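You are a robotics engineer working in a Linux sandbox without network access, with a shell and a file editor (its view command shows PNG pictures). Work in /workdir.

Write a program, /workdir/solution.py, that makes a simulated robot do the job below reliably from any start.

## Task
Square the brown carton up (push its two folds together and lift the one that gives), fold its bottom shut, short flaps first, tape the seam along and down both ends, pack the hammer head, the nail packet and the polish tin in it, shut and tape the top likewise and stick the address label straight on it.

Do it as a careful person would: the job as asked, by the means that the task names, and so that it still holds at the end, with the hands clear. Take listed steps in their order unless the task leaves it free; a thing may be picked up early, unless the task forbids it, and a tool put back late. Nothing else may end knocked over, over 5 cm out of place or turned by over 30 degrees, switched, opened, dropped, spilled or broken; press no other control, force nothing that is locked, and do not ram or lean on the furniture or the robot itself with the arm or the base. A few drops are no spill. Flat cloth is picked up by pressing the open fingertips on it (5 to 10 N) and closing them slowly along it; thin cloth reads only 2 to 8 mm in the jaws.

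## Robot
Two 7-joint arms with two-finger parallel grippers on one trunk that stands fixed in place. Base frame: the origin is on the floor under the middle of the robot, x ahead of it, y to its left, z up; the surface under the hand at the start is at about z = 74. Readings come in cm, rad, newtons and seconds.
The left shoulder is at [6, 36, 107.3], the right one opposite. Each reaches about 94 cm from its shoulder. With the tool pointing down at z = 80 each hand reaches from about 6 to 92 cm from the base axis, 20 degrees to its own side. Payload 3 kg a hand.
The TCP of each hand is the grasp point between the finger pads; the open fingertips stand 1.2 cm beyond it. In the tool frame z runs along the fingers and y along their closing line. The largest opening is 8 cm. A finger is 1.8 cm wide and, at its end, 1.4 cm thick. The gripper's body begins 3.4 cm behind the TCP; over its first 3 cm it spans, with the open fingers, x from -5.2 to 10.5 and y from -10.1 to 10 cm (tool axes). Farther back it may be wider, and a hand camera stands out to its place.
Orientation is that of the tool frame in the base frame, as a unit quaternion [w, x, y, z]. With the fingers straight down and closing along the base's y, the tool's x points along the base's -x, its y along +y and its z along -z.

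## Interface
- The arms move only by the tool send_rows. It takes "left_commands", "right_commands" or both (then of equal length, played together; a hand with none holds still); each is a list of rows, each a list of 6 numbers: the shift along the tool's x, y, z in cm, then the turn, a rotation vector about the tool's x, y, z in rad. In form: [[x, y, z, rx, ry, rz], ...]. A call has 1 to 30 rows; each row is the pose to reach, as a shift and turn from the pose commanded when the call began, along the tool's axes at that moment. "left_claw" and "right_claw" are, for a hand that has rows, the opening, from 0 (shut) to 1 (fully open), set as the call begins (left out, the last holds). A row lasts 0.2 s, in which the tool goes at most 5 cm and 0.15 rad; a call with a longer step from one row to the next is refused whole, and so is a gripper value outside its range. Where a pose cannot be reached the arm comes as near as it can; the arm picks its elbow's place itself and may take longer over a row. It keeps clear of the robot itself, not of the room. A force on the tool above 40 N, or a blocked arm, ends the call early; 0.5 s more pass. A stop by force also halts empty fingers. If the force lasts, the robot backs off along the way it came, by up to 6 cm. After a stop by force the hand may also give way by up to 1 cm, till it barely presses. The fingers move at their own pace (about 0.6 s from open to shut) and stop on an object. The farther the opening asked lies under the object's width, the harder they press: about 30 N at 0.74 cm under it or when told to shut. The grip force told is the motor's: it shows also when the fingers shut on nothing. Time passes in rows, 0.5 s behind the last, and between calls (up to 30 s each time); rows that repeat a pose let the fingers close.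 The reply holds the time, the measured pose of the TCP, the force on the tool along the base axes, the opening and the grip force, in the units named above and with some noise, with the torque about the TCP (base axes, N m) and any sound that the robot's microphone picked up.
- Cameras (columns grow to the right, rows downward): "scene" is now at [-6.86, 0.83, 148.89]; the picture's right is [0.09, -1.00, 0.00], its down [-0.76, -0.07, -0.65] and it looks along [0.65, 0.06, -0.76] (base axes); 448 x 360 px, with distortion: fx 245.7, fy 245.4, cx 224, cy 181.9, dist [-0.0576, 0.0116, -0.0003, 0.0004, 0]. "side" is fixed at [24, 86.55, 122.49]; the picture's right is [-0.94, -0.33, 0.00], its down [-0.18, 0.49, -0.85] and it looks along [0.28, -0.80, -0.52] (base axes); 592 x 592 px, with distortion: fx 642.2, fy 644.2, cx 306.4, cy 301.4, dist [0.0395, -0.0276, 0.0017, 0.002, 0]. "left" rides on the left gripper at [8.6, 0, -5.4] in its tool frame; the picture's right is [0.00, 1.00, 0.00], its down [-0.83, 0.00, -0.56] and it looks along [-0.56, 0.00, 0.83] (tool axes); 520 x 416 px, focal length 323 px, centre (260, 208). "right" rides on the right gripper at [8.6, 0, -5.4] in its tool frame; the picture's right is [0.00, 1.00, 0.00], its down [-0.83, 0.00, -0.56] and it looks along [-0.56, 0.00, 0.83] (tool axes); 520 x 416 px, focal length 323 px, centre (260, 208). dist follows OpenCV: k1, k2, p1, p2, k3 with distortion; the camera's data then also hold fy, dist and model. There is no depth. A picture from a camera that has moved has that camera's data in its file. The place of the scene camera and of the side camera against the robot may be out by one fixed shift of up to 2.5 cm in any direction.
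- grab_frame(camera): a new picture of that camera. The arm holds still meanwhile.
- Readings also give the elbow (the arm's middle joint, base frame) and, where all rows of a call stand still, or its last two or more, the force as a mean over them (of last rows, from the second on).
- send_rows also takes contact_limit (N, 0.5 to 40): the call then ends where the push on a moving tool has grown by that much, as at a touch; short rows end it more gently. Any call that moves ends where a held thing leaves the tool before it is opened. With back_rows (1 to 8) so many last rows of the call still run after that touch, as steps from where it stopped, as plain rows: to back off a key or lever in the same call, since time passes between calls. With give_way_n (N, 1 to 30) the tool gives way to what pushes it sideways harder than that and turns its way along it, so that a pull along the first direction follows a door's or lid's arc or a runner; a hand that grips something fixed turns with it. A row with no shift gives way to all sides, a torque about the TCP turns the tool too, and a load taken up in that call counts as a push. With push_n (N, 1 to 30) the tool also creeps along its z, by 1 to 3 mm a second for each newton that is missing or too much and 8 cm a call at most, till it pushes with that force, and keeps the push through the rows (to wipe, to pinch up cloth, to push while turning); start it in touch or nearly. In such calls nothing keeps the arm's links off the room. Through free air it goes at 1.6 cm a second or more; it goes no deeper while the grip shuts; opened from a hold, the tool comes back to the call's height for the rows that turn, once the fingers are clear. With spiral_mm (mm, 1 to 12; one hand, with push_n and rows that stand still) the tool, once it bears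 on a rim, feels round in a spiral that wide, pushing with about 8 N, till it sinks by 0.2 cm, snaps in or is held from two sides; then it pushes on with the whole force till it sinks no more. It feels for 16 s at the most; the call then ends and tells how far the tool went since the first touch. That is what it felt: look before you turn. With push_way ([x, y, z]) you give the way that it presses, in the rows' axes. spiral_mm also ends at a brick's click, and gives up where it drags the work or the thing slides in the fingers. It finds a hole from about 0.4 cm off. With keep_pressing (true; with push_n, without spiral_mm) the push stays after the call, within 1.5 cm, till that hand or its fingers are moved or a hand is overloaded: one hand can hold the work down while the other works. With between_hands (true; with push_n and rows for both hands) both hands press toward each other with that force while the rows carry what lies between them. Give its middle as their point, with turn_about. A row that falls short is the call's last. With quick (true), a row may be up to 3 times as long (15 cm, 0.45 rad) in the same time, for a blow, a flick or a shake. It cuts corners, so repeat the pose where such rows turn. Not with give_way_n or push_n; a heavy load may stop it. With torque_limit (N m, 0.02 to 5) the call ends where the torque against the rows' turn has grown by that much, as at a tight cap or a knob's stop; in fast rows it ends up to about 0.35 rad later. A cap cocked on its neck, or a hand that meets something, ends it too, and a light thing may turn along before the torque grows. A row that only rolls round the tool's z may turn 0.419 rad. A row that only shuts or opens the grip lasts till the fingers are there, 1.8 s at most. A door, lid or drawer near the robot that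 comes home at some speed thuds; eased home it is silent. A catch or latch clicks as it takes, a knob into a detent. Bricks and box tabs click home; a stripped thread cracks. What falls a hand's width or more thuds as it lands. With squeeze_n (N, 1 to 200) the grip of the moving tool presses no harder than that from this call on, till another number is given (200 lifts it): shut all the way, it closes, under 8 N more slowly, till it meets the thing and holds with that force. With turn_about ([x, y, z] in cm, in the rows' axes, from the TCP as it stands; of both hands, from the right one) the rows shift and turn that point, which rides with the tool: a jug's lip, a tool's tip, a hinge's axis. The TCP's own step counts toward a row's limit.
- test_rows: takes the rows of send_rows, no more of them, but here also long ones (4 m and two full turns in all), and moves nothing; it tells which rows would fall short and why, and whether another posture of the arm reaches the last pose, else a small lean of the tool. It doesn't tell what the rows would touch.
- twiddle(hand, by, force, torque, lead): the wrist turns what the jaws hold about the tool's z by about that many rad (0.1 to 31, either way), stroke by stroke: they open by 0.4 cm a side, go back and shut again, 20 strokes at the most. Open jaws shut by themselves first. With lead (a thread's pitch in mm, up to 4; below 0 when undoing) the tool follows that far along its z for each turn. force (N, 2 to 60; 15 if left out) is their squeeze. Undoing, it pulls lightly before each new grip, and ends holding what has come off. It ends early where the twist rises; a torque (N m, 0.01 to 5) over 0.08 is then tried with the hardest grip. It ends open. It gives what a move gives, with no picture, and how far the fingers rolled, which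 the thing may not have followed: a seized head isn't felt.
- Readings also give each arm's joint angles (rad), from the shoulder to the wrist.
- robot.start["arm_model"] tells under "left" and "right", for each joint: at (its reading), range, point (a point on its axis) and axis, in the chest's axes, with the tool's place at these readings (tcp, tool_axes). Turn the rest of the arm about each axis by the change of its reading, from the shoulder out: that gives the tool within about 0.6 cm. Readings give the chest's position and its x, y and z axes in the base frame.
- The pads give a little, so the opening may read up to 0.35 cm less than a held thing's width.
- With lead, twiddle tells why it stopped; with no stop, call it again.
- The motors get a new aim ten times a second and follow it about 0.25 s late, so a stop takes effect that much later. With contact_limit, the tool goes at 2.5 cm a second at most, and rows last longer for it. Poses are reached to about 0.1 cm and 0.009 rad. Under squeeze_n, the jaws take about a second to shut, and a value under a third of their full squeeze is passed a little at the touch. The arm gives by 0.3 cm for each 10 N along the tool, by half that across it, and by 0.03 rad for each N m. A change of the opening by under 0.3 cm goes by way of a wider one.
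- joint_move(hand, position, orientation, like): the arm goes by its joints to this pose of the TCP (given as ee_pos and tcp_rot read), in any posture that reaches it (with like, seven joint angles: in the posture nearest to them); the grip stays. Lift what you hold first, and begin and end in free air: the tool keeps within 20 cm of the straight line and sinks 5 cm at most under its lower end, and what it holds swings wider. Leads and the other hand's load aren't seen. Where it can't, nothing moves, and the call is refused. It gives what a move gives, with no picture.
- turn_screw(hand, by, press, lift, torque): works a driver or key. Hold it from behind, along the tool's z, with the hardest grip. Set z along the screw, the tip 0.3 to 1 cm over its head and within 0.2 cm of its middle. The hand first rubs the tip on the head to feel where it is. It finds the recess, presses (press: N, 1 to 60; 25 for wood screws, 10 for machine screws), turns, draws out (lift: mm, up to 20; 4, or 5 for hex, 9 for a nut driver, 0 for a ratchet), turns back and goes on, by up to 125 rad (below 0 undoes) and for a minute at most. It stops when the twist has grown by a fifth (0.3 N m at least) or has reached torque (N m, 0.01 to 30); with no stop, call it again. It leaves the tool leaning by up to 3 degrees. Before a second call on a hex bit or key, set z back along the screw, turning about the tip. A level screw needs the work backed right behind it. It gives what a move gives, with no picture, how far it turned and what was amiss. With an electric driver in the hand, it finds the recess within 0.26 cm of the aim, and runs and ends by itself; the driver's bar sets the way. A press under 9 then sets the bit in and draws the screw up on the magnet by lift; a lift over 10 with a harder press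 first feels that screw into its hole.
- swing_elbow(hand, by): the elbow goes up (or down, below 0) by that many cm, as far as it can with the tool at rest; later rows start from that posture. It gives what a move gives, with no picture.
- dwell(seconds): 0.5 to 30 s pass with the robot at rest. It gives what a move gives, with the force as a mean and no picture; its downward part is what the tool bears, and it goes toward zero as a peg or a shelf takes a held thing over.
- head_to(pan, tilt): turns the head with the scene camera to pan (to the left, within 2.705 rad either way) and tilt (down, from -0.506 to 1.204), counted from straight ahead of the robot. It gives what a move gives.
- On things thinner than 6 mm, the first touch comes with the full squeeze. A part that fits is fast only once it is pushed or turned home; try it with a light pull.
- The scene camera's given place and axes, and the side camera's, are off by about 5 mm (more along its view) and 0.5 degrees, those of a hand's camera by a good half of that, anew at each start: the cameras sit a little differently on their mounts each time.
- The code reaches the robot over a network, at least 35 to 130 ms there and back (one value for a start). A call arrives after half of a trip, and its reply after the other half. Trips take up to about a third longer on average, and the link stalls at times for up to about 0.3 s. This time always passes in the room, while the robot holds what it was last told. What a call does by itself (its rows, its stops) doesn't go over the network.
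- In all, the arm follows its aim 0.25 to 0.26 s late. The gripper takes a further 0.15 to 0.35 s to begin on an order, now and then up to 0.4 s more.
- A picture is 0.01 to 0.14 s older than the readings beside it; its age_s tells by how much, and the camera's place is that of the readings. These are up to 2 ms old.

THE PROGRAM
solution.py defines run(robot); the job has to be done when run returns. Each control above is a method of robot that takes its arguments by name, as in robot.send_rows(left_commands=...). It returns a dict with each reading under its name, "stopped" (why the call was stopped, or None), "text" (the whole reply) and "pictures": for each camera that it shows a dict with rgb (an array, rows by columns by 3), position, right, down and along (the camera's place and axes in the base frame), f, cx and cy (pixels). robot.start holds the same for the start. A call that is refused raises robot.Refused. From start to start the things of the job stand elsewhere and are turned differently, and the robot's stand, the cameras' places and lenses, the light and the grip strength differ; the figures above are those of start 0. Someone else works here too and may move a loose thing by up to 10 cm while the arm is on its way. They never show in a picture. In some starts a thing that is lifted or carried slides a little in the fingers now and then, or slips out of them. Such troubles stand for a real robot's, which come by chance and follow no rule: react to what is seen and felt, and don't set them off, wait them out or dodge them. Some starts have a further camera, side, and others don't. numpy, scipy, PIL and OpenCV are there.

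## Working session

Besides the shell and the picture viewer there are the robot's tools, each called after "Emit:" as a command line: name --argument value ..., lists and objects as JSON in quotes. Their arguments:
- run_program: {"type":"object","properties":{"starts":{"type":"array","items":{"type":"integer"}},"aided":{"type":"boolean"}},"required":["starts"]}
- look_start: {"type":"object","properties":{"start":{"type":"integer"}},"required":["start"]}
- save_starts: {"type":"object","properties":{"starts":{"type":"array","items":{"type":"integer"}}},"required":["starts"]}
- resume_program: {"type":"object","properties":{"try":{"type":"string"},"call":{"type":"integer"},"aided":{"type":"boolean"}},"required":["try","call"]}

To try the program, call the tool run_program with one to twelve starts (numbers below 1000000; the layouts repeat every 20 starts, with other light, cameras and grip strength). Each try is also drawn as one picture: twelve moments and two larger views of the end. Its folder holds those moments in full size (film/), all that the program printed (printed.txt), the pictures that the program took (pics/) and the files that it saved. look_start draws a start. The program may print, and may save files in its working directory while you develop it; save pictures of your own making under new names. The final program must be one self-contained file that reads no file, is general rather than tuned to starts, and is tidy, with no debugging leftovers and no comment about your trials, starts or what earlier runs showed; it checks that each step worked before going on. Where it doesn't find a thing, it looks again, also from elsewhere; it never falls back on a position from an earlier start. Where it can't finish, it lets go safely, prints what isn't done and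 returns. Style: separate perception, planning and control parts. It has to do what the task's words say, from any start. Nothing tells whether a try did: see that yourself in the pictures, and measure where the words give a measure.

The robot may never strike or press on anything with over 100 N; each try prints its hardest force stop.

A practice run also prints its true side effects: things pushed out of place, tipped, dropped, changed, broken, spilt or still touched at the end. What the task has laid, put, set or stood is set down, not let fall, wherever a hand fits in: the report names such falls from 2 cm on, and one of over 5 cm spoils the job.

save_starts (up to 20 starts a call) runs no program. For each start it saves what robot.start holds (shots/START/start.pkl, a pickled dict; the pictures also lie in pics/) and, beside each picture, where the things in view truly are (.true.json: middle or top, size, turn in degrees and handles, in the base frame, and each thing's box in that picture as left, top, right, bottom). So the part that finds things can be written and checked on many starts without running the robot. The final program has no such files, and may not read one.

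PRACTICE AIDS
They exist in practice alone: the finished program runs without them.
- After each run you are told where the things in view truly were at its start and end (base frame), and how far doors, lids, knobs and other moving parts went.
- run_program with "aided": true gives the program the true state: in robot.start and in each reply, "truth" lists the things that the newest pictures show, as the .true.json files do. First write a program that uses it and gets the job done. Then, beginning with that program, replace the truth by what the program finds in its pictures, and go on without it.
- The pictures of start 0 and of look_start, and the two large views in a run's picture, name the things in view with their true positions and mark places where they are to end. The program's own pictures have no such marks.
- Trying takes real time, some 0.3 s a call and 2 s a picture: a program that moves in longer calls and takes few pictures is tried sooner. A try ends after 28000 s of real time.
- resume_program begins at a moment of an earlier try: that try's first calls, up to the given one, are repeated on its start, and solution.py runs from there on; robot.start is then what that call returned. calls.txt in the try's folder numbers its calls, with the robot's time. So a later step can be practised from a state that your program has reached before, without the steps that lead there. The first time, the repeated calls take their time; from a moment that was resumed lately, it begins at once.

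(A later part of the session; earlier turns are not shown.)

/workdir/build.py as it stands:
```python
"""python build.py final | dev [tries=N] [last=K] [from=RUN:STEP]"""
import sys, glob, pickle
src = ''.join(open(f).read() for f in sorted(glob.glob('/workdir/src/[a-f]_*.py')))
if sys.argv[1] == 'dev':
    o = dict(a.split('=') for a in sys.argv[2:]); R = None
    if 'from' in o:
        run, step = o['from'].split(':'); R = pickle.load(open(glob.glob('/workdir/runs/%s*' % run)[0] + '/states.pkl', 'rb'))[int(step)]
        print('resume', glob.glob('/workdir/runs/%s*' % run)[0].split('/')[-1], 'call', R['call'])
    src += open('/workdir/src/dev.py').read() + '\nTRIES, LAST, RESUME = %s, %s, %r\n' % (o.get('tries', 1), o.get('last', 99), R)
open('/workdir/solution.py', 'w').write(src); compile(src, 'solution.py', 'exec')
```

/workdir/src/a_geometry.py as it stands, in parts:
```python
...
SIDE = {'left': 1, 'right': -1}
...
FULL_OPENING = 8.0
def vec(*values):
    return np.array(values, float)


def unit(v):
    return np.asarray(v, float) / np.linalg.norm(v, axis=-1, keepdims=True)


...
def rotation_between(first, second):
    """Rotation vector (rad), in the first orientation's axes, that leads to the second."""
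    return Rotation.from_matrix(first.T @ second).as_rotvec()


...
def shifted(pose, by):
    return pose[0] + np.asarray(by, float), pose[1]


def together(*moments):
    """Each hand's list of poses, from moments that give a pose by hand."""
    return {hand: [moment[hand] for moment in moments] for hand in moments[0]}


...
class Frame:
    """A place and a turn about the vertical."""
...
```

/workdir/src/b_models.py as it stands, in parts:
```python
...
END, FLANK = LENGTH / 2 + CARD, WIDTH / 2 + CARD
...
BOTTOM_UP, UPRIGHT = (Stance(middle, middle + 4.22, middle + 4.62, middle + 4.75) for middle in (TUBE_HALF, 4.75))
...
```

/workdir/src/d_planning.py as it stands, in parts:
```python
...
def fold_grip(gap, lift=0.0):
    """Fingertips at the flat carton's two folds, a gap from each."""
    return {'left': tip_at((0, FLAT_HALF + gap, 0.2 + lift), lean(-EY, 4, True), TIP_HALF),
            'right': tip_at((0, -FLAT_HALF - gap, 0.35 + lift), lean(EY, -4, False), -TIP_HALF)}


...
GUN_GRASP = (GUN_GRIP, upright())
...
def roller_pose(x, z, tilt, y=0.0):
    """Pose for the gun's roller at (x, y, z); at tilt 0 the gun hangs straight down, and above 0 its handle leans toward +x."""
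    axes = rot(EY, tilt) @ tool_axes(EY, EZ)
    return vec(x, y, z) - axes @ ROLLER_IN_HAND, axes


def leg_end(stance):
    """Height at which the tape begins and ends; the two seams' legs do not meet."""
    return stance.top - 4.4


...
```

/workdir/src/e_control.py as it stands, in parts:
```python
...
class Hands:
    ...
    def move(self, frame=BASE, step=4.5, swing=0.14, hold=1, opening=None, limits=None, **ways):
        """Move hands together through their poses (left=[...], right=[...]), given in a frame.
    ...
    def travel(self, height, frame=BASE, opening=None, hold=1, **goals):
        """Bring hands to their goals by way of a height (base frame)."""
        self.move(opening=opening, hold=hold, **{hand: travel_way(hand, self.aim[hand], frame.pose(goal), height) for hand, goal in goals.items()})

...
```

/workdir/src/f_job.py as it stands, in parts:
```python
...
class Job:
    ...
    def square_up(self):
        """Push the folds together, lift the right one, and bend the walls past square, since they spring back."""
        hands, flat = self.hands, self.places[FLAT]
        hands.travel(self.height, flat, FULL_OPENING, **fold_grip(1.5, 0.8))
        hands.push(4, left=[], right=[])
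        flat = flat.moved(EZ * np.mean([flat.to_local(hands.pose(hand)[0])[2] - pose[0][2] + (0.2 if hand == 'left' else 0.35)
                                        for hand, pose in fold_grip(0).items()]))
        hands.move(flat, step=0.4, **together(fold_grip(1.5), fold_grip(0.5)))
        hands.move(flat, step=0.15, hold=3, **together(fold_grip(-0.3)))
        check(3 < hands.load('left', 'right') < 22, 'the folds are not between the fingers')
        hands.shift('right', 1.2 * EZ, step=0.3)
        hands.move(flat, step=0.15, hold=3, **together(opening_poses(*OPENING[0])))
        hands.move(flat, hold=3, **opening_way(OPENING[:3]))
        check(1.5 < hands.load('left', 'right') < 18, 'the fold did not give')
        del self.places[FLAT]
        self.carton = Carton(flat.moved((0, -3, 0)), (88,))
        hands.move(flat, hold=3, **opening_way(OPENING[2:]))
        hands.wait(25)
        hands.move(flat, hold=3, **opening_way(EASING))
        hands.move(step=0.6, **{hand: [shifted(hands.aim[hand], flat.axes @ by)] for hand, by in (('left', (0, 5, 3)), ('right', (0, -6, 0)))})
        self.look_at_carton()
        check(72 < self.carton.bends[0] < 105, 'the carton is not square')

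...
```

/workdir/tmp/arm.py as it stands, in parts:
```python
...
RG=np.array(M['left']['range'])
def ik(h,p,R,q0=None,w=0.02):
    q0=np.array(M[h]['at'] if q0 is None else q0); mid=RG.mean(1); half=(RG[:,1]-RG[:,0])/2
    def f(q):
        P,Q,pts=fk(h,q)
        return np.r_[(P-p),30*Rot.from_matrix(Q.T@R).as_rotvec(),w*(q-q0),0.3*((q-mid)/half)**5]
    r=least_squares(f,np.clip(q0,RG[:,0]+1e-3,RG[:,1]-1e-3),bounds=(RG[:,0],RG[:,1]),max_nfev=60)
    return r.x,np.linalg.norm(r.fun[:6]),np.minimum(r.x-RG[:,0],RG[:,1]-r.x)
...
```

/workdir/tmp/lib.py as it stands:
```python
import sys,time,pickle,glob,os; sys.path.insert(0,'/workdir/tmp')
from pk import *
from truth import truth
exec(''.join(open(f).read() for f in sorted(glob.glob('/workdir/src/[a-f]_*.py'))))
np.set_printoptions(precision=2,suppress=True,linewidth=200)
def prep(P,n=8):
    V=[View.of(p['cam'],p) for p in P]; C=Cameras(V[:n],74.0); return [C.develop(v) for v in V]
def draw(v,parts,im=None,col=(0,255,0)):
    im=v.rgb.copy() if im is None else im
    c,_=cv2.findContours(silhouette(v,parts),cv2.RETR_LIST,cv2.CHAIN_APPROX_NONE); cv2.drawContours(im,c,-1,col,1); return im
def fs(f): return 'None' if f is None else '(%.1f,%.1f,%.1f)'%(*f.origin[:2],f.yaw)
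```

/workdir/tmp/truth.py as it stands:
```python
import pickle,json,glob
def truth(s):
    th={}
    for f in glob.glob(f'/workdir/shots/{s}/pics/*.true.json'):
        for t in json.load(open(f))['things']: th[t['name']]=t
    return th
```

```bash
cd /workdir && python - <<'E'
p='src/f_job.py'; s=open(p).read()
old=s[s.index("        hands.travel(self.height, flat, FULL_OPENING, **fold_grip(1.5, 0.8))"):s.index("        hands.move(flat, step=0.4, **together(fold_grip(1.5), fold_grip(0.5)))")]
s=s.replace(old,"        hands.travel(self.height, flat, 4.8, **fold_grip(1.5, 0.8))\n")
open(p,'w').write(s)
E
python build.py dev from=042:2
```

```text
resume 042_start0 call 26
```

Emit:
resume_program --try "042_start0" --call 26 --aided true

```text
start 0: the program ran to its end; ended at 337 s after 81 calls; force stops 0; side effects: order carton back bottom is still touched; order gun is still touched; picture: runs/043_start0/film.png
truly, at the start (base frame, cm): brown carton middle [51.0, 19.0, 74.2], turned -90.0 degrees; hammer head middle [41.1, 45.2, 75.5], turned -103.0 degrees; brown carton inside top [47.0, 19.0, 81.3], turned -90.0 degrees; nail packet middle [50.7, 35.5, 75.4], turned -49.0 degrees; polish tin middle [45.3, -30.5, 75.6], turned -61.0 degrees; address label middle [61.3, 43.0, 81.5], turned -90.0 degrees; brown carton back top flap middle [59.1, 5.0, 75.1], turned to 0.0 degrees (shut 90.0, open 0.0); brown carton back wall middle [51.0, 5.0, 75.1], turned to 178.0 degrees (shut 90.0, open 0.0); red tape gun middle [57.4, -16.6, 76.9], turned 10.0 degrees; brown carton back bottom flap middle [42.9, 5.0, 75.1], turned to 0.0 degrees (shut 90.0, open 0.0); brown carton front top flap middle [59.1, 19.0, 74.2], turned to 0.0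 degrees (shut 90.0, open 0.0); brown carton left top flap middle [58.7, 22.0, 74.8], turned to 0.0 degrees (shut 90.0, open 0.0); brown carton left wall middle [51.0, 22.0, 74.8], turned to 2.0 degrees (shut 90.0, open 0.0); brown carton left bottom flap middle [43.3, 22.0, 74.8], turned to 0.0 degrees (shut 90.0, open 0.0); brown carton front bottom flap middle [42.9, 19.0, 74.2], turned to 0.0 degrees (shut 90.0, open 0.0); label feeder middle [65.1, 43.0, 77.7], turned -90.0 degrees
truly, at the end (base frame, cm): brown carton middle [41.7, 4.9, 85.6], turned -26.0 degrees; hammer head middle [41.1, 45.2, 75.5], turned -103.0 degrees; brown carton inside top [44.8, 11.3, 89.6], turned -26.0 degrees; nail packet middle [48.9, 46.2, 75.4], turned -49.0 degrees; polish tin middle [45.3, -30.5, 75.6], turned -61.0 degrees; address label middle [61.3, 43.0, 81.5], turned -90.0 degrees; brown carton back bottom flap middle [46.8, 14.4, 90.2], turned to 90.6 degrees (shut 90.0, open 0.0); brown carton back wall middle [48.3, 17.6, 85.6], turned to 92.0 degrees (shut 90.0, open 0.0); red tape gun middle [43.1, 12.4, 106.5], turned -25.0 degrees; brown carton right bottom flap middle [51.0, 8.5, 89.4], turned to 96.5 degrees (shut 90.0, open 0.0); brown carton left bottom flap middle [39.0, 14.0, 89.4], turned to 96.7 degrees (shut 90.0, open 0.0); brown carton front bottom flap middle [43.2, 8.1, 90.2], turned to 90.6 degrees (shut 90.0, open 0.0); brown carton left wall middle [35.8, 15.7, 85.6], turned to 88.0 degrees (shut 90.0, open 0.0); brown carton right wall middle [54.2, 6.8, 85.6], turned to 88.0 degrees (shut 90.0, open 0.0); brown carton back top flap middle [48.3, 17.5, 77.5], turned to 1.2 degrees (shut 90.0, open 0.0); brown carton left top flap middle [35.8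, 15.7, 77.9], turned to 0.0 degrees (shut 90.0, open 0.0)
truly, parts that move: brown carton back top flap turns from 90 (shut) to 0 (open) degrees: 0 at the start, -0.2 to 1.2 on the way, 1.2 at the end; brown carton back wall turns from 90 (shut) to 0 (open) degrees: 178 at the start, 45 to 178 on the way, 92 at the end; brown carton back bottom flap turns from 90 (shut) to 0 (open) degrees: 0 at the start, -0.1 to 90.6 on the way, 90.6 at the end; brown carton front top flap turns from 90 (shut) to 0 (open) degrees: 0 at the start, 0 to 1.7 on the way, 1.5 at the end; brown carton left top flap turns from 90 (shut) to 0 (open) degrees: 0 at the start, 0 to 0 on the way, 0 at the end; brown carton left wall turns from 90 (shut) to 0 (open) degrees: 2 at the start, 2 to 135 on the way, 88 at the end; brown carton left bottom flap turns from 90 (shut) to 0 (open) degrees: 0 at the start, 0 to 159.3 on the way, 96.7 at the end; brown carton front bottom flap turns from 90 (shut) to 0 (open) degrees: 0 at the start, 0 to 90.6 on the way, 90.6 at the end
call 107, shut and tape the bottom: the right hand fell short
```

```bash
cd /workdir && cat runs/043_start0/log.txt | cut -c1-330
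```

```text
== 2 square the carton up site (45.0,11.0,0.0)
27 s2 send   L[41.1 33.6 2.2] F[0.4 0.6 0.9] T0.04 w4.79 R[41.2 -5.4 2.4] F[-0.1 -0.7 0.6] T0.04 w4.79  
28 s2 send   L[41.1 32.5 1.4] F[-0.5 0.2 -0.4] T0.03 w4.79 R[41.2 -4.3 1.7] F[-0.1 0. -0.2] T0.02 w4.79  
29 s2 send   L[41.1 32.  1.4] F[0.9 8.3 -0.1] T0.16 w4.79 R[41.1 -3.8 1.6] F[0.5 -7.9 -0.3] T0.05 w4.79  
30 s2 send   L[41. 32.  1.4] F[0.5 7.7 -0.2] T0.12 w4.79 R[41.2 -3.8 2.8] F[-0.7 -7.4 -0.4] T0.10 w4.79  
31 s2 send   L[41.1 31.9 1.4] F[-0.1 17.8 0. ] T0.23 w4.79 R[41.2 -3.8 2.8] F[ 0.4 -18.5  0.8] T0.23 w4.79  
32 s2 send   L[41.1 32.1 1.3] F[-0.3 6.8 0.2] T0.11 w4.79 R[41.1 -2.9 6.6] F[0. -6.4 0.9] T0.06 w4.81  
33 s2 send   L[0. 11.4 1.6] F[0.1 1.3 -1.1] T0.05 w4.79 R[ 0. -15.9 13.6] F[-0.5 -2.9 1.5] T0.03 w4.81  
34 s2 send   L[0.  8.4 12.2] F[-0.2 1.7 -0.4] T0.03 w4.78 R[ 0. -10.4 13.5] F[-0.1 -1.8 1.9] T0.06 w4.81  
35 s2 send   L[-0.  7.6 13.4] F[0.4 4. -0.6] T0.02 w4.78 R[-0.1 -9.7 13.4] F[-0.1 -3.5 0.2] T0.06 w4.81  
36 s2 dwel   L[-0.  7.6 13.4] F[-0.4 4.  0.6] T0.04 w4.78 R[-0.1 -9.7 13.4] F[-0.7 -3.1 0.9] T0.05 w4.81  
37 s2 send   L[0. 11.3 4.8] F[0.3 -0.2 -0.9] T0.01 w4.78 R[-0. -14.9 13.2] F[-0.5 -0.6 -0.1] T0.00 w4.81  
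38 s2 send   L[-0. 16.3 7.8] F[-0.3 0.3 -0.5] T0.04 w4.78 R[-0. -20.9 13.2] F[0.4 -0.  1.1] T0.04 w4.81  
39 s2 send   L[-3.3 15.5 32.9] F[0.2 -0.5 -0.5] T0.03 w7.98 R[12.4 -15.9 32.8] F[-0.2 0.1 0. ] T0.01 w8.01  
40 s2 join   L[-3.3 15.5 32.8] F[-0.1 -0.6 -0.1] T0.05 w7.98 R[12.4 -15.9 32.8] F[0.2 0.4 -0.5] T0.06 w8.01  
41 s2 picture left
42 s2 picture right
   carton (41.3,10.6,0.2) [82.] true (41.0,10.8,0.0) bbf=0 btf=0 bw=97 lbf=0 ltf=0 lw=83 rbf=-0 rtf=0 rw=83
== 3 stand the carton on its top site (45.0,11.0,0.0)
43 s3 send   L[0. 15. 19.] F[-0.4 0.5 -0.7] T0.02 w4.39 R[ 0. -14.9 19.3] F[-0.4 -0.2 -0.4] T0.02 w4.41  
44 s3 send   L[0.2 14.9 7.3] F[-0.5 -0.2 1. ] T0.02 w4.39 R[-0. -15.  7.2] F[0.3 -0.  0. ] T0.03 w4.41  
45 s3 send   L[0.1 12.9 7.3] F[-0.2 -0.1 0.2] T0.02 w4.39 R[ 0.1 -12.9  7.3] F[0.4 -0.3 -0.4] T0.04 w4.41  
46 s3 send   L[0.1 11.9 7.3] F[-0.5 3.8 -0.2] T0.06 w4.40 R[ 0.1 -11.8  7.3] F[-0.2 -5.1 1.7] T0.11 w4.44  
47 s3 send   L[3.7 12.2 12.5] F[0.  4.6 -0.3] T0.04 w4.38 R[ 3.7 -11.5 12.7] F[0.1 -4.8 -0.4] T0.02 w4.41  
48 s3 send   L[3.7 12.3 12.5] F[-0.5 4.6 -0.4] T0.02 w4.38 R[ 3.7 -11.5 12.6] F[-1.3 -5.7 -0.1] T0.02 w4.41  
49 s3 send   L[3.7 12.3 11.5] F[-0.2 5.4 -0.7] T0.06 w4.38 R[ 3.7 -11.5 11.6] F[-0.1 -4.9 -0.1] T0.05 w4.41  
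50 s3 send   L[3.7 16.3 11.6] F[-0.9 -0.4 -0.1] T0.05 w4.38 R[ 3.5 -15.5 11.6] F[0.5 0.5 -0.6] T0.06 w4.41  
51 s3 send   L[-15.8 -5.5 32.4] F[0.4 0.7 0.8] T0.01 w7.97 R[15.8 6.5 32.5] F[-0. -0.3 0. ] T0.07 w8.01  
52 s3 send   L[-15.6 -7.1 32.8] F[0.  1.2 -0.2] T0.05 w7.97 R[15.9 8.6 32.9] F[0.2 0.6 0.2] T0.05 w8.01  
53 s3 picture left
54 s3 picture right
   carton (45.1,10.8,-90.6) [4. 1. 1.] true (44.9,11.0,-90.8) bbf=0 btf=0 bw=90 fbf=0 lbf=0 ltf=0 lw=90 rbf=-0 rtf=0 rw=90
== 4 fold the short bottom flaps site (45.0,11.0,0.0)
55 s4 send   L[-18.3  0.  20.3] F[0. -1.4 -0.9] T0.04 w7.97 R[18.1 0. 20.5] F[-0.3 -0.2 1.3] T0.04 w8.01  
56 s4 send   L[-11.8  0.1 14.8] F[1.5 0.6 5.6] T0.25 w8.02 R[11.7 0. 14.8] F[-1.7 -1.4 4.8] T0.26 w8.01  
57 s4 send   L[-12.  0.1 14.4] F[1.9 0.7 5.5] T0.20 w8.02 R[11.8 0. 14.4] F[-2.1 -0.3 3.7] T0.16 w8.01  
58 s4 send   L[-12.2  0.  14. ] F[1.6 -0.9 4.5] T0.21 w8.02 R[12.1 0. 14. ] F[-2.3 0.1 4.7] T0.19 w8.01  
59 s4 send   L[-12.4  0.1 13.6] F[1.4 -0.3 3.4] T0.24 w8.02 R[12.4 0. 13.7] F[-1.7 -0.1 4.4] T0.17 w8.01  
60 s4 send   L[-12.8  0.1 13.3] F[1.9 0.4 3.8] T0.16 w8.02 R[12.6 0. 13.4] F[-2.8 0.6 3.5] T0.17 w8.01  
61 s4 send   L[-13.2  0.  13. ] F[3. 0.6 4.5] T0.16 w8.02 R[13.1 0. 13. ] F[-1.6 -0.8 3.1] T0.12 w8.01  
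62 s4 dwel   L[-13.2  0.  13. ] F[2.4 0.6 3.1] T0.16 w8.02 R[13.1 0. 13. ] F[-3.9 0.1 3. ] T0.13 w8.01  
63 s4 send   L[-13.2  0.  20.5] F[-0.8 -0.3 0.2] T0.03 w7.97 R[13.2 -0. 20.6] F[-0.6 -0.5 0.5] T0.04 w8.01  
64 s4 send   L[-15.8 -7.5 32.8] F[0.1 0.8 -0.3] T0.02 w7.97 R[15.6 8.7 32.9] F[0.2 1. 0.2] T0.04 w8.01  
65 s4 picture left
66 s4 picture right
   carton (45.1,10.8,-90.1) [  1.  -2. 102.] true (44.9,10.9,-90.0) bbf=0 btf=0 bw=90 fbf=0 lbf=97 ltf=0 lw=90 rbf=97 rtf=0 rw=90
== 5 turn the seam into reach site (45.0,11.0,0.0)
67 s5 send   L[-0.1 7.3 26.2] F[-0.1 0.8 0.3] T0.04 w3.96  
68 s5 send c  L[-0.1 7.3 21.3] F[-0.7 -0.6 0.2] T0.02 w3.96  
69 s5 send   L[-0.1 7.3 21.3] F[-0.9 0.1 0.2] T0.04 w0.35  
70 s5 send   L[-6.8 3. 21.3] F[-0.  0.6 0.2] T0.02 w0.35  
71 s5 send   L[-6.8 3. 21.3] F[-0.6 -0.6 0. ] T0.06 w3.23  
72 s5 send   L[-13.1 11.2 32.8] F[-0.2 1. -0.6] T0.01 w8.00 R[14.5 -10.7 32.9] F[0.7 -1.3 0.3] T0.04 w8.01  
73 s5 picture left
74 s5 picture right
   carton (45.0,11.2,-26.1) [  0.  -2. 105.] true (44.9,11.2,-27.5) bbf=0 btf=-0 bw=93 fbf=0 lbf=97 ltf=0 lw=87 rbf=96 rtf=0 rw=87
== 6 shut and tape the bottom site (45.0,11.0,0.0)
75 s6 send   L[6.9 12.8 24.9] F[-0.3 0.3 0.2] T0.06 w1.00 R[ 7. -12.5 24.9] F[0.1 0.8 0.2] T0.02 w1.00  
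76 s6 send   L[7. 11.3 21.6] F[-0.6 -0.5 0.3] T0.06 w1.00 R[ 7.1 -11.2 21.7] F[-0.5 0.8 -0.1] T0.03 w1.00  
77 s6 send c  L[7.  3.8 19.3] F[0.3 0.1 7.8] T0.05 w1.01 R[7.1 -3.6 19.4] F[1.5 -0.1 5.4] T0.03 w1.01  
78 s6 send   L[7.  3.8 18.2] F[1.8 -3.9 7.6] T0.07 w1.00 R[7. -3.7 18.3] F[0.6 2.4 6.7] T0.05 w1.00  
79 s6 dwel   L[7.  3.8 18.1] F[1.6 -3.5 5.9] T0.07 w1.00 R[7. -3.7 18.3] F[0.3 2.9 6.4] T0.06 w1.00  
80 s6 send   L[6.9 10.5 24.7] F[0.7 0.7 0.8] T0.06 w1.00 R[7. -3.8 18.2] F[-0.9 1.  4.9] T0.02 w1.00  
81 s6 send   L[-6.  5.6 25.6] F[0.1 -0. -0.2] T0.03 w6.41 R[7. -3.7 18.2] F[0.7 0.1 4.8] T0.02 w1.00  
      near: hands 1.4 fixed 15.0
82 s6 send   L[-6.  0. 18.4] F[0.8 -1.2 4.2] T0.12 w6.36 LIM[0.2 -0.2 0.4 3.  0.1 -0.  0.1] R[7. -3.7 18.2] F[1.1 0.9 5.6] T0.04 w1.00  
      near: hands 1.5 fixed 15.0
83 s6 send p  L[-6. -0.1 17.8] F[-4.6 0.5 18.8] T0.13 w6.32 LIM[0.2 -0.2 0.4 3.  0.1 -0.1 0.1]  
      near: hands 2.5 fixed 26.9
84 s6 send   L[-6. -0.1 17.8] F[-6.6 0.5 18.5] T0.17 w6.32 LIM[0.2 -0.2 0.4 3.  0.1 -0.1 0.1] R[10. -11.7 26. ] F[0.8 -0.3 -0.4] T0.05 w1.00  
85 s6 send   L[-6. -0.1 17.8] F[-5.9 1. 18.4] T0.14 w6.33 LIM[0.2 -0.2 0.4 3.  0.1 -0.1 0.1] R[21.4 -23.  20. ] F[0.1 -0.4 -0.1] T0.04 w8.00  
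86 s6 picture right
   found tape gun (57.5,-16.7,10.2) [([57.4, -16.6], 10.0, 0)]
87 s6 send   L[-6. -0.1 17.8] F[-3.3 0.4 17. ] T0.11 w6.33 LIM[0.2 -0.2 0.4 3.  0.1 -0.1 0.1] R[21.4 -23.1  7.4] F[0.2 0.9 -0.1] T0.06 w4.77  
88 s6 send c  L[-6. -0.1 17.8] F[-3.1 0. 17.6] T0.07 w6.33 LIM[0.2 -0.2 0.4 3.  0.1 -0.1 0.1] R[21.4 -23.2  3. ] F[-0.3 -0.6 0.6] T0.03 w4.77  
89 s6 send   L[-6. -0.1 17.8] F[-3.6 -0.2 17.9] T0.14 w6.33 LIM[0.2 -0.2 0.4 3.  0.1 -0.1 0.1] R[21.4 -23.2  3. ] F[-1.7 -1.6 5.6] T0.32 w2.17  
90 s6 send   L[-6. -0.1 17.8] F[-2.9 0.8 18.9] T0.13 w6.33 LIM[0.2 -0.2 0.4 3.  0.1 -0.1 0.1] R[21.5 -23.1 29.4] F[0.7 -0.5 -4.5] T0.29 w2.20  
91 s6 send   L[-6. -0. 17.8] F[-3.7 -0.2 19. ] T0.10 w6.35 LIM[0.2 -0.2 0.4 3.  0.1 -0.1 0.1] R[23.7 0.1 26.8] F[-1.1 -1.4 -3. ] T0.05 w2.20  
92 s6 send   L[-6. -0. 17.8] F[-2.7 0.7 18.2] T0.14 w6.35 LIM[0.2 -0.2 0.4 3.  0.1 -0.1 0.1] R[23.8 0.1 26.8] F[-0.9 0.7 -4. ] T0.04 w2.20  
93 s6 send   L[-6. -0. 17.8] F[-4.1 -0.5 18.1] T0.13 w6.35 LIM[0.2 -0.2 0.4 3.  0.1 -0.1 0.1] R[21.7 -0. 26.9] F[4.8 0.5 -4.1] T0.78 w2.20  ['heard: rip']
94 s6 send   L[-6. -0. 17.8] F[-3.4 0.6 18.8] T0.13 w6.35 LIM[0.2 -0.2 0.4 3.  0.1 -0.1 0.1] R[21.7 -0. 28.8] F[4.4 -0.5 -3.3] T0.68 w2.20  ['heard: rip']
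95 s6 send   L[-5.9 -0. 17.8] F[-3.4 0.1 18.4] T0.12 w6.35 LIM[0.2 -0.2 0.4 3.  0.1 -0.1 0.1] R[21.6 0. 30.7] F[4.5 -0.7 -4.6] T0.67 w2.20  ['heard: rip']
96 s6 send   L[-5.9 -0. 17.8] F[-3.7 -0.9 18.8] T0.14 w6.36 LIM[0.2 -0.2 0.4 3.  0.1 -0.1 0.1] R[12.7 0. 33.9] F[4.2 -0.3 -3.7] T0.58 w2.22  
97 s6 send   L[-5.9 -0. 17.8] F[-3.6 -0.6 18.1] T0.13 w6.36 LIM[0.2 -0.2 0.4 3.  0.1 -0.1 0.1] R[12.7 -0. 34. ] F[4.1 0.9 -5.3] T0.75 w2.22  
98 s6 send   L[-5.9 -0. 17.8] F[-3.8 0.1 18.5] T0.14 w6.36 LIM[0.2 -0.2 0.4 3.  0.1 -0.1 0.1] R[12.5 0. 34. ] F[4.8 1.3 -3. ] T0.83 w2.23  
99 s6 send   L[-5.9 -0. 17.8] F[-3.2 -0.2 18.1] T0.13 w6.36 LIM[0.2 -0.2 0.4 3.  0.1 -0.1 0.1] R[11.8 0.1 36.2] F[0.8 -0.8 -5. ] T0.09 w2.22  
100 s6 send p  L[-5.9 -0. 17.8] F[-3. -0.8 18.1] T0.12 w6.36 LIM[0.2 -0.2 0.4 3.  0.1 -0.1 0.1] R[11.7 0.1 35.7] F[0.8 -0.8 5.5] T0.08 w2.22  ['heard: rip']
101 s6 send p  L[-5.9 -0. 17.8] F[-2.7 0.7 17.9] T0.13 w6.36 LIM[0.2 -0.2 0.4 3.  0.1 -0.1 0.1] R[9.4 0.1 35.7] F[0.9 -0.5 5.5] T0.14 w2.22  ['heard: rip']
102 s6 send p  L[-5.9 -0. 17.8] F[-2.7 -0.4 17.4] T0.08 w6.36 LIM[0.2 -0.2 0.4 3.  0.1 -0.1 0.1] R[6.9 0.1 35.7] F[1.4 0.3 1.9] T0.11 w2.22  ['heard: rip']
103 s6 send   L[-9.  8.1 22.2] F[0.2 -0.4 -0.4] T0.04 w6.42 LIM[0.3 -0.5 0.2 3.  0.5 0.2 -0.4] R[6.9 0.1 35.7] F[0.5 -0.8 4.4] T0.13 w2.22  
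104 s6 send   L[-0.2 5.6 18.2] F[0.4 0.1 0.8] T0.02 w6.42 R[6.9 0.1 35.7] F[1. -0.1 5.1] T0.19 w2.22  
105 s6 send p  L[-0.2 5.6 17.8] F[-5.1 -1.2 16.3] T0.08 w6.41 R[6.9 0.1 35.7] F[-0.1 1.2 3.3] T0.18 w2.22  
106 s6 send p  L[-0.1 5.7 17.8] F[-3.7 -0.7 15.9] T0.06 w6.41 R[-5.2 0.1 35.5] F[0.2 0.2 4.8] T0.30 w2.22 LIM[0.4 -0.1 0.5 2.4 2.9 0.8 -0.1]  ['right hand out of reach, approached as far as the arm can: row 25 (row 25: joint 5 at its end (1 is at the shoulder); short by 0.1 cm and 0.0 rad)', 'heard: rip, rip, rip, rip, rip']
107 s6 send p  L[-0.1 5.7 17.8] F[-4.5 -0.5 16. ] T0.08 w6.41 R[-5.2 0.1 35.5] F[-0.4 -0.2 4.4] T0.15 w2.22 LIM[0.2 -0.1 0.7 2.4 2.9 0.8 -0.1]  ['right hand out of reach, approached as far as the arm can: row 1 (row 1: joint 5 at its end (1 is at the shoulder); short by 0.3 cm and 0.0 rad)']
   TROUBLE the right hand fell short ['shut_and_tape', 'tape_seam', 'roll', 'push', 'move']
```

View /workdir/runs/043_start0/film.png

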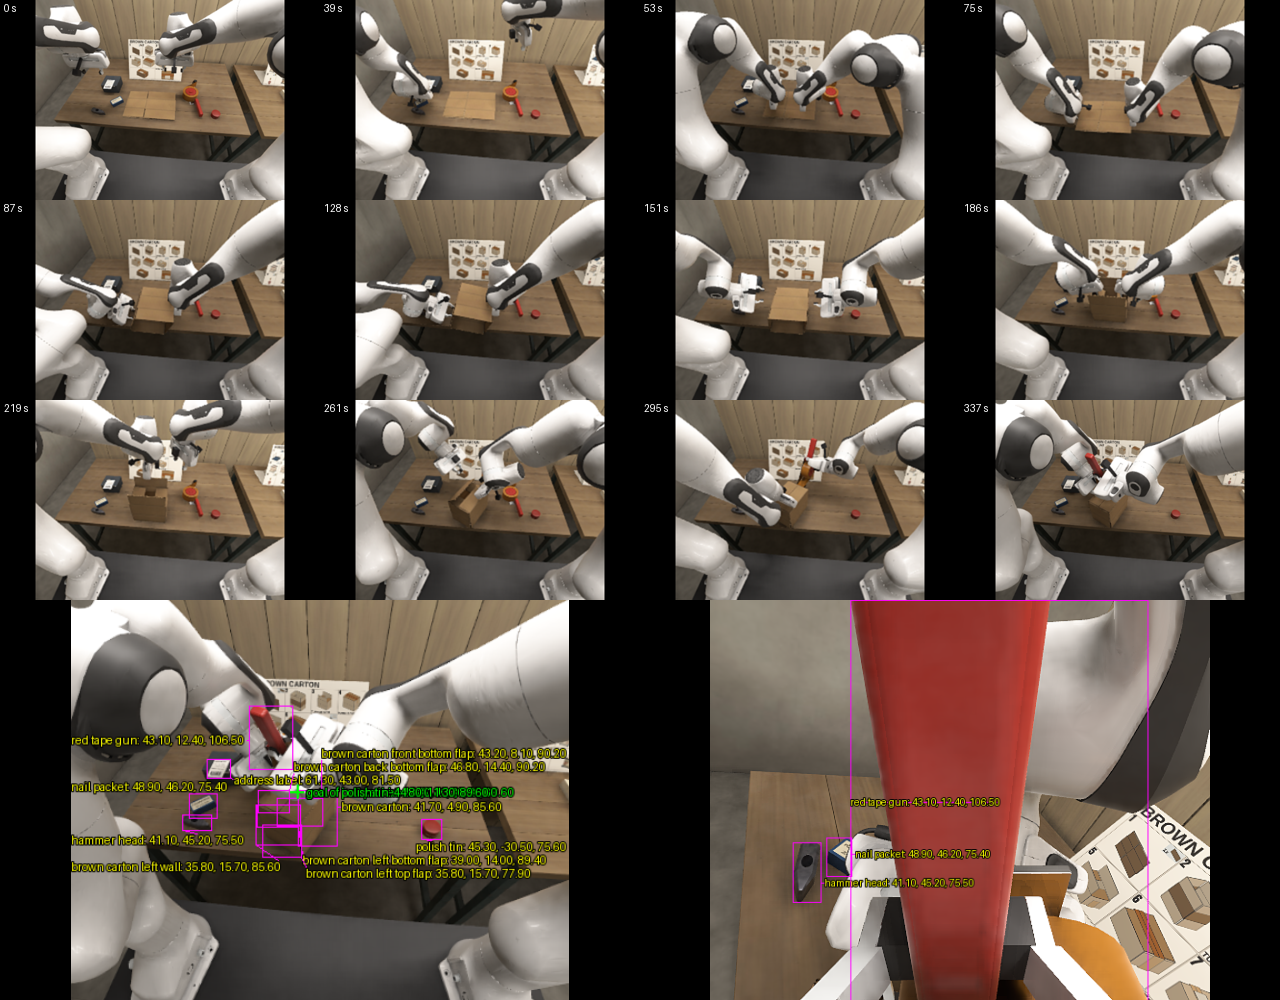

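```bash
cd /workdir && cat tmp/arm.py; cat dev/e27.py dev/e28.py | cut -c1-260; grep -n "def gun\|def roll" -A6 dev/base.py | cut -c1-240
```

```text
import numpy as np, pickle
from scipy.spatial.transform import Rotation as Rot
from scipy.optimize import least_squares
S=pickle.load(open('/workdir/shots/0/start.pkl','rb')); M=S['arm_model']; CH=np.array([0,0,107.3])
def fk(h,q):
    m=M[h]; R=np.eye(3); t=np.zeros(3); pts=[]
    for i in range(7):
        p=np.array(m['point'][i]); a=np.array(m['axis'][i]); a=a/np.linalg.norm(a)
        pts.append(R@p+t+CH)
        Ri=Rot.from_rotvec(a*(q[i]-m['at'][i])).as_matrix()
        t=t+R@(p-Ri@p); R=R@Ri
    return R@np.array(m['tcp'])+t+CH, R@np.array(m['tool_axes']).T, np.array(pts)
RG=np.array(M['left']['range'])
def ik(h,p,R,q0=None,w=0.02):
    q0=np.array(M[h]['at'] if q0 is None else q0); mid=RG.mean(1); half=(RG[:,1]-RG[:,0])/2
    def f(q):
        P,Q,pts=fk(h,q)
        return np.r_[(P-p),30*Rot.from_matrix(Q.T@R).as_rotvec(),w*(q-q0),0.3*((q-mid)/half)**5]
    r=least_squares(f,np.clip(q0,RG[:,0]+1e-3,RG[:,1]-1e-3),bounds=(RG[:,0],RG[:,1]),max_nfev=60)
    return r.x,np.linalg.norm(r.fun[:6]),np.minimum(r.x-RG[:,0],RG[:,1]-r.x)
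def rep(h,p,R,q0=None,tag=''):
    q,e,m=ik(h,p,R,q0); pts=fk(h,q)[2]
    print('%-22s err %.1f margin %.2f(j%d) q %s elbow %s wrist %s'%(tag,e,m.min(),m.argmin()+1,np.round(q,1),np.round(pts[3]),np.round(pts[4])))
    return q
def run(robot):
    b = Bot(robot); C = A(51.9, 7.5, 0); Z = 83.75; T = [-1, 0, 0]; xf = C[0] + 10.35; xn = C[0] - 10.35
    b.go('right', (b.cmd['right'][0] + [3, 0, 0.5], None), (b.cmd['right'][0] + [5, -4, 5], None), ([56, -19, 100], DOWN))
    Rg = rz(np.radians(10)); p = A(57.6, -16.6, 76.9) + Rg @ [-3.8, -1.7, 0]; R = Rg @ DOWN
    b.go('right', (p + [0, 0, 8], R), (p, R), v=2, hold=2, claw=0.6); b.grip('right', 0, 4); ft(b, 'right', 'shut')
    G = lambda x, z, th, y=C[1]: gun_tool([x, y, z], th, T, -3.8)
    def where():
        p, R = b.cmd['right']; return p + R @ [-17.95, -3.35, 0]
    b.go('right', (p + [0, 0, 20], R), G(xf + 4, Z + 2, 20, -12), G(xf + 4, Z, 20), G(xf + 2, Z - 5.8, 20), hold=3); ft(b, 'right', 'free')
    roll(b, 'right', [G(xf + 2, Z - 5.8, 20)], [-1, 0, 0], 4.5, hold=10); ft(b, 'right', 'press'); print(where(), b.extra())
    x = where()[0]
    for z, th in ((Z - 3, 15), (Z - 0.5, 5)):
        roll(b, 'right', [G(where()[0], z, th)], [-1, 0, 0], 4.5, v=0.4, w=0.04, hold=2); ft(b, 'right', z); print(where())
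    b.go('right', *[G(xf + 1.0 * np.cos(r), Z + 1.15 * np.sin(r), -5) for r in np.radians([0, 30, 60, 90])], v=0.4, w=0.05, hold=2); ft(b, 'right', 'corner')
    for x in (10, 7.5, 5):
        roll(b, 'right', [G(C[0] + x, where()[2], -5)], [0, 0, -1], 8, v=0.5, hold=3); ft(b, 'right', x); print(where())
    RS = lean([0, -1, 0], 45, False); P = A(C[0], C[1] + 5.3, Z)
    b.go('left', (b.cmd['left'][0] + [-1, 0, 3], None), (b.cmd['left'][0] + [-3, 8, 5], None), tip(P + [-3, 4, 4], RS), tip(P + [0, 0, 2], RS, (0.9, 0, 1.2)), tip(P + [0, 0, 0.2], RS, (0.9, 0, 1.2)), v=2)
    press(b, 'left', 15); b.show('side')
    for x, th in ((-3, -20), (-10, -30)):
        roll(b, 'right', [G(C[0] + x, where()[2], th)], [0, 0, -1], 8, v=0.6, w=0.04, hold=2); ft(b, 'right', x); print(where())
    b.go('right', *[G(xn - np.sin(r), Z - 0.1 + 1.1 * np.cos(r), th) for r, th in zip(np.radians([0, 30, 60, 90]), (-40, -52, -64, -75))], G(xn - 1, Z - 0.7, -75), v=0.4, w=0.05, hold=2); ft(b, 'right', 'corner')
    for z in (Z - 0.7, Z - 3, Z - 5.8):
        roll(b, 'right', [G(where()[0], z, -75)], [1, 0, 0], 4.5, v=0.4, hold=3); ft(b, 'right', z); print(where())
    x = where()[0]
    for th in (-55, -45, -41, -38, -35):
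        a = np.radians(th + 90); d = max(1.2, -1.05 * np.cos(a) + 2.55 * np.sin(a))
        b.go('right', G(x + 1.2 - d, Z - 5.8, th), v=0.5, w=0.05, hold=2); ft(b, 'right', th)
        if 'snap' in b.last['text']: break
    b.go('right', G(x - 3, Z - 5.8, th), G(x - 3, Z + 3, -35), G(48, Z + 3, -35, -12), (p + [0, 0, 18], R), (p + [0, 0, 2], R), hold=2); ft(b, 'right', 'above')
    b.go('right', (p + [0, 0, -1], R), v=0.3, contact_limit=4); ft(b, 'right', 'down'); b.grip('right', 0.6, 3); b.go('right', (p + [0, 0, 22], R))
    b.go('left', (b.cmd['left'][0] + [0, 2, 4], None), ([44, 30, 102], DOWN))
    state(b, name='a2'); b.pic('scene', 'a3')
def run(robot):
    b = Bot(robot); C = A(52.0, 7.5, 0); Z = 83.75
    b.go('right', ([56, 0, 102], DOWN), ([58, 27, 88], lean([0, 1, 0], 30, False)), claw=1)
    def LR(g): g = np.radians(g); return frame_zx([np.cos(g), 0, -np.sin(g)], [0, 1, 0])
    g = 38; R = LR(g); P = A(58.3, 43, 81.5) - 1.2 * R[:, 2]
    b.jm('left', P + [-4, 0, 10], R, like=[0, 0.3, 0, 2.4, 0, -0.3, -1.6]); print(np.array(b.last['left_joint angles']))
    b.go('left', (P + [-4, 0, 0], R), claw=0.35, hold=2); print(np.array(b.last['left_joint angles']))
    b.go('left', (P, R), v=1, hold=2); b.show('at'); b.pic('right', 'a0')
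    b.grip('left', 0, 5); b.show('shut'); b.pic('right', 'a1')
    for d in ((0, 0, 1), (0, 0, 3), (0, 0, 6), (0, 0, 10)):
        b.go('left', (P + d, R), v=0.4, hold=2); b.show(d); b.pic('right', 'b%d' % d[2]); print(truth0(b).get('address label'))
172:def gun_tool(P, a, t, ug=-4.0, n=(0, 0, -1)):
173-    """tool pose with the roller's centre at P, gun tilted a deg against the surface normal n, travel t"""
174-    a = np.radians(a); n = unit(n); t = unit(t)
175-    u = n * np.cos(a) + t * np.sin(a); v = n * np.sin(a) - t * np.cos(a)
176-    return np.asarray(P, float) + (ug - 14.15) * u + 3.35 * v, np.column_stack([-u, v, np.cross(-u, v)])
177-def ft(b, h, tag=''):
178-    L = b.last
--
252:def roll(b, h, poses, way, n, **k):
253-    return b.go(h, *poses, push_n=n, push_way=list(b.cmd[h][1].T @ unit(way)), **k)
```

```bash
cd /workdir && cat > tmp/post.py <<'E'
exec(open('/workdir/tmp/lib.py').read())
from arm import M,RG,CH,ik
AX={h:unit(np.array(M[h]['axis'])) for h in SIDE}; PT={h:np.array(M[h]['point']) for h in SIDE}
def fkj(h,q):
    m=M[h]; R=np.eye(3); t=np.zeros(3); pts=[]; ax=[]
    Rs=Rotation.from_rotvec(AX[h]*(q-m['at'])[:,None]).as_matrix()
    for i in range(7):
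        p=PT[h][i]; pts.append(R@p+t+CH); ax.append(R@AX[h][i]); t=t+R@(p-Rs[i]@p); R=R@Rs[i]
    P=R@np.array(m['tcp'])+t+CH; pts=np.array(pts); ax=np.array(ax)
    return P,R@np.array(m['tool_axes']).T,np.vstack([np.cross(ax,P-pts).T,30*ax.T]),pts
def step(h,q,pose,n=4):
    for _ in range(n):
        P,R,J,pts=fkj(h,q); e=np.r_[pose[0]-P,30*Rotation.from_matrix(pose[1]@R.T).as_rotvec()]
        q=q+J.T@np.linalg.solve(J@J.T+1.0*np.eye(6),e)
    return q
def dense(way,st=2.0,sw=0.08):
    out=[way[0]]
    for a,b in zip(way,way[1:]):
        r=rotation_between(a[1],b[1]); n=int(max(np.linalg.norm(b[0]-a[0])/st,np.linalg.norm(r)/sw))+1
        out+=[(a[0]+(b[0]-a[0])*t,a[1]@Rotation.from_rotvec(r*t).as_matrix()) for t in np.linspace(0,1,n+1)[1:]]
    return out
def track(h,q,way):
    Q=[]
    for pose in dense(way): q=step(h,q,pose,2); Q.append(q)
    return np.array(Q)
def margin(Q): return np.minimum(Q-RG[:,0],RG[:,1]-Q)
def swivel(h,q,d):
    P,R,J,pts=fkj(h,q)
    for _ in range(int(abs(d)/0.05)):
        J=fkj(h,q)[2]; n=np.linalg.svd(J)[2][-1]
        p0=fkj(h,q)[3]; e=fkj(h,q+1e-3*n)[3][3]-p0[3]; ax=unit(p0[5]-p0[1])
        s=np.sign(np.cross(ax,p0[3]-p0[1])@e); q=step(h,q+0.05*np.sign(d)*s*n,(P,R),2)
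    return q
E
cat > tmp/t3.py <<'E'
exec(open('/workdir/tmp/post.py').read())
print(RG.T)
def tapeway(K,st):
    top,low=st.top,leg_end(st); x=END+1.2
    return [K.pose(roller_pose(*k)) for k in [(x+3,top+3,25,-12),(x+3,top+1,25),(x,low,25),(x,top-.6,25),(x,top-.6,-5),(END,top+1,-5),(5,top+1,-5),(-3,top+1,-20),(-END,top+1,-35),(-x,top,-75),(-x,low,-75),(-x,low,-38),(-x-3,low,-38),(-x-3,top+3,-35),(-6,top+3,-35,-14)]]
for site,gun in (((45,11),(57.5,-16.7)),((36,0),(48,-26)),((62,0),(72,-26)),((62,15),(72,-12))):
  for st in (BOTTOM_UP,UPRIGHT):
    K=Frame(vec(*site,74),-25); g=Frame(vec(*gun,74),10).pose(GUN_GRASP); up=shifted(g,(0,0,12+st.top))
    q0=ik('right',*up,[0,-0.3,0,2.3,0,1.05,-0.3])[0]
    for d in (-1.0,-.5,0,.5,1.0,1.5):
        q=swivel('right',q0,d); Q=track('right',q,[up]+tapeway(K,st)); m=margin(Q).min(0)
        print(site,st.top,d,'elb',fkj('right',q)[3][3].round(),'->',fkj('right',Q[-25])[3][3].round(),'m %.2f j%d'%(m.min(),m.argmin()+1),'j5',Q[:,4].min().round(1),Q[:,4].max().round(1),'j6',Q[:,5].min().round(1),Q[:,5].max().round(1),'j7',Q[:,6].min().round(1),Q[:,6].max().round(1))
E
python tmp/t3.py
```

```text
[[-2.86 -1.73 -2.86  0.1  -2.86 -0.58 -3.65]
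 [ 2.86  1.73  2.86  3.04  2.86  3.12  2.08]]
(45, 11) 16.35 -1.0 elb [ 10. -31. 139.] -> [-14. -17. 125.] m -0.78 j5 j5 0.1 3.6 j6 0.7 1.3 j7 -0.8 1.0
(45, 11) 16.35 -0.5 elb [ 10. -33. 139.] -> [ 21. -21. 132.] m -0.51 j5 j5 0.1 3.4 j6 0.7 1.4 j7 -1.8 1.1
(45, 11) 16.35 0 elb [ 11. -34. 140.] -> [ 16. -20. 134.] m -0.55 j5 j5 0.0 3.4 j6 0.8 1.4 j7 -1.6 1.1
(45, 11) 16.35 0.5 elb [ 11. -35. 140.] -> [ 12. -19. 135.] m -0.58 j5 j5 -0.0 3.4 j6 0.8 1.5 j7 -1.5 1.1
(45, 11) 16.35 1.0 elb [ 12. -36. 139.] -> [  9. -19. 135.] m -0.60 j5 j5 -0.1 3.5 j6 0.7 1.5 j7 -1.5 1.1
(45, 11) 16.35 1.5 elb [ 12. -37. 139.] -> [  6. -18. 135.] m -0.62 j5 j5 -0.1 3.5 j6 0.7 1.6 j7 -1.4 1.2
(45, 11) 9.5 -1.0 elb [ 14. -33. 139.] -> [ 25. -18. 127.] m -0.42 j5 j5 0.0 3.3 j6 0.7 1.4 j7 -1.8 0.8
(45, 11) 9.5 -0.5 elb [ 14. -33. 139.] -> [ 23. -17. 128.] m -0.45 j5 j5 0.0 3.3 j6 0.8 1.4 j7 -1.7 0.9
(45, 11) 9.5 0 elb [ 14. -33. 139.] -> [ 19. -16. 130.] m -0.48 j5 j5 0.0 3.3 j6 0.8 1.4 j7 -1.6 0.9
(45, 11) 9.5 0.5 elb [ 14. -33. 139.] -> [ 14. -15. 131.] m -0.54 j5 j5 -0.0 3.4 j6 0.8 1.4 j7 -1.5 1.0
(45, 11) 9.5 1.0 elb [ 14. -33. 139.] -> [ 10. -14. 131.] m -0.58 j5 j5 -0.0 3.4 j6 0.8 1.5 j7 -1.4 1.0
(45, 11) 9.5 1.5 elb [ 14. -33. 139.] -> [  6. -13. 131.] m -0.63 j5 j5 -0.0 3.5 j6 0.8 1.6 j7 -1.4 1.1
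(36, 0) 16.35 -1.0 elb [ -2. -21. 135.] -> [-26. -37. 101.] m -0.82 j5 j5 0.5 3.7 j6 0.3 1.6 j7 -0.4 1.1
(36, 0) 16.35 -0.5 elb [ -2. -27. 138.] -> [-27. -35. 108.] m -0.96 j5 j5 0.3 3.8 j6 0.3 1.6 j7 -0.3 1.1
(36, 0) 16.35 0 elb [ -1. -33. 139.] -> [-23. -31. 122.] m -1.05 j5 j5 0.2 3.9 j6 0.3 1.5 j7 -0.7 1.1
(36, 0) 16.35 0.5 elb [ -0. -37. 139.] -> [ 16. -24. 136.] m -0.90 j5 j5 -0.0 3.8 j6 0.4 1.5 j7 -1.8 1.1
(36, 0) 16.35 1.0 elb [  1. -42. 139.] -> [  8. -24. 138.] m -0.85 j5 j5 -0.2 3.7 j6 0.3 1.5 j7 -1.5 1.1
(36, 0) 16.35 1.5 elb [  2. -47. 138.] -> [  6. -24. 138.] m -0.84 j5 j5 -0.4 3.7 j6 0.3 1.5 j7 -1.5 1.0
(36, 0) 9.5 -1.0 elb [  1. -22. 136.] -> [-26. -30. 114.] m -1.20 j5 j5 0.6 4.1 j6 0.5 1.4 j7 -0.6 0.9
(36, 0) 9.5 -0.5 elb [  2. -27. 139.] -> [-22. -26. 122.] m -1.17 j5 j5 0.4 4.0 j6 0.5 1.4 j7 -0.8 0.9
(36, 0) 9.5 0 elb [  2. -32. 140.] -> [ 21. -18. 130.] m -0.73 j5 j5 0.2 3.6 j6 0.6 1.7 j7 -1.8 0.9
(36, 0) 9.5 0.5 elb [  3. -36. 140.] -> [ 16. -17. 132.] m -0.72 j5 j5 0.0 3.6 j6 0.6 1.7 j7 -1.6 0.9
(36, 0) 9.5 1.0 elb [  4. -39. 140.] -> [ 10. -17. 133.] m -0.79 j5 j5 -0.1 3.7 j6 0.6 1.6 j7 -1.5 0.9
(36, 0) 9.5 1.5 elb [  5. -43. 139.] -> [  4. -17. 134.] m -0.83 j5 j5 -0.3 3.7 j6 0.6 1.6 j7 -1.4 1.0
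(62, 0) 16.35 -1.0 elb [ 22. -29. 135.] -> [ 16. -24. 136.] m -0.07 j5 j5 0.2 2.9 j6 0.8 1.9 j7 -1.3 1.4
(62, 0) 16.35 -0.5 elb [ 22. -32. 136.] -> [ 17. -25. 136.] m -0.06 j5 j5 0.1 2.9 j6 0.8 1.8 j7 -1.3 1.4
(62, 0) 16.35 0 elb [ 22. -34. 136.] -> [ 20. -27. 135.] m -0.05 j5 j5 -0.0 2.9 j6 0.9 1.7 j7 -1.4 1.3
(62, 0) 16.35 0.5 elb [ 22. -37. 136.] -> [ 24. -30. 134.] m -0.02 j5 j5 -0.1 2.9 j6 0.8 1.6 j7 -1.5 1.3
(62, 0) 16.35 1.0 elb [ 23. -40. 135.] -> [  2. -15. 132.] m -0.27 j5 j5 -0.3 3.1 j6 0.5 1.6 j7 -0.9 1.3
(62, 0) 16.35 1.5 elb [ 24. -44. 134.] -> [ 27. -34. 132.] m 0.02 j5 j5 -0.5 2.8 j6 -0.1 1.6 j7 -1.7 1.4
(62, 0) 9.5 -1.0 elb [ 23. -28. 134.] -> [ 20. -20. 132.] m -0.06 j5 j5 0.3 2.9 j6 1.0 1.8 j7 -1.3 1.3
(62, 0) 9.5 -0.5 elb [ 24. -31. 134.] -> [ 23. -22. 132.] m -0.03 j5 j5 0.1 2.9 j6 1.0 1.7 j7 -1.4 1.3
(62, 0) 9.5 0 elb [ 24. -34. 134.] -> [ 26. -25. 131.] m 0.01 j5 j5 -0.0 2.9 j6 1.0 1.6 j7 -1.5 1.2
(62, 0) 9.5 0.5 elb [ 24. -37. 134.] -> [ 29. -29. 129.] m 0.06 j5 j5 -0.2 2.8 j6 0.8 1.5 j7 -1.6 1.2
(62, 0) 9.5 1.0 elb [ 25. -40. 134.] -> [ 32. -32. 127.] m 0.11 j5 j5 -0.3 2.8 j6 0.5 1.5 j7 -1.7 1.2
(62, 0) 9.5 1.5 elb [ 26. -45. 132.] -> [ 25. -41.  81.] m -0.74 j2 j5 -0.5 1.2 j6 -1.0 1.5 j7 -0.4 1.3
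(62, 15) 16.35 -1.0 elb [ 22. -25. 133.] -> [ 15. -16. 131.] m -0.26 j5 j5 0.3 3.1 j6 0.7 1.7 j7 -1.3 1.4
(62, 15) 16.35 -0.5 elb [ 23. -28. 134.] -> [ 18. -17. 131.] m -0.24 j5 j5 0.1 3.1 j6 0.7 1.6 j7 -1.4 1.4
(62, 15) 16.35 0 elb [ 24. -30. 134.] -> [ 22. -19. 130.] m -0.21 j5 j5 -0.0 3.1 j6 0.7 1.6 j7 -1.5 1.4
(62, 15) 16.35 0.5 elb [ 25. -33. 134.] -> [ 25. -21. 129.] m -0.19 j5 j5 -0.2 3.1 j6 0.5 1.5 j7 -1.6 1.3
(62, 15) 16.35 1.0 elb [ 27. -37. 133.] -> [ 28. -23. 128.] m -0.17 j5 j5 -0.4 3.0 j6 0.1 1.5 j7 -1.7 1.4
(62, 15) 16.35 1.5 elb [ 29. -41. 130.] -> [ 35. -24.  99.] m -0.49 j6 j5 -0.6 0.9 j6 -1.1 1.5 j7 0.3 1.5
(62, 15) 9.5 -1.0 elb [ 23. -23. 132.] -> [ 17. -13. 127.] m -0.26 j5 j5 0.3 3.1 j6 0.8 1.6 j7 -1.3 1.3
(62, 15) 9.5 -0.5 elb [ 25. -27. 133.] -> [ 21. -15. 127.] m -0.21 j5 j5 0.1 3.1 j6 0.8 1.5 j7 -1.4 1.3
(62, 15) 9.5 0 elb [ 26. -30. 133.] -> [ 25. -17. 126.] m -0.17 j5 j5 -0.0 3.0 j6 0.7 1.4 j7 -1.5 1.3
(62, 15) 9.5 0.5 elb [ 27. -33. 132.] -> [ 29. -20. 124.] m -0.11 j5 j5 -0.2 3.0 j6 0.5 1.4 j7 -1.7 1.2
(62, 15) 9.5 1.0 elb [ 28. -37. 131.] -> [ 33. -23. 121.] m -0.07 j5 j5 -0.4 2.9 j6 0.0 1.3 j7 -1.8 1.3
(62, 15) 9.5 1.5 elb [ 30. -41. 129.] -> [ 32. -25.  91.] m -0.41 j6 j5 -0.7 0.8 j6 -1.0 1.4 j7 0.2 1.5
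```

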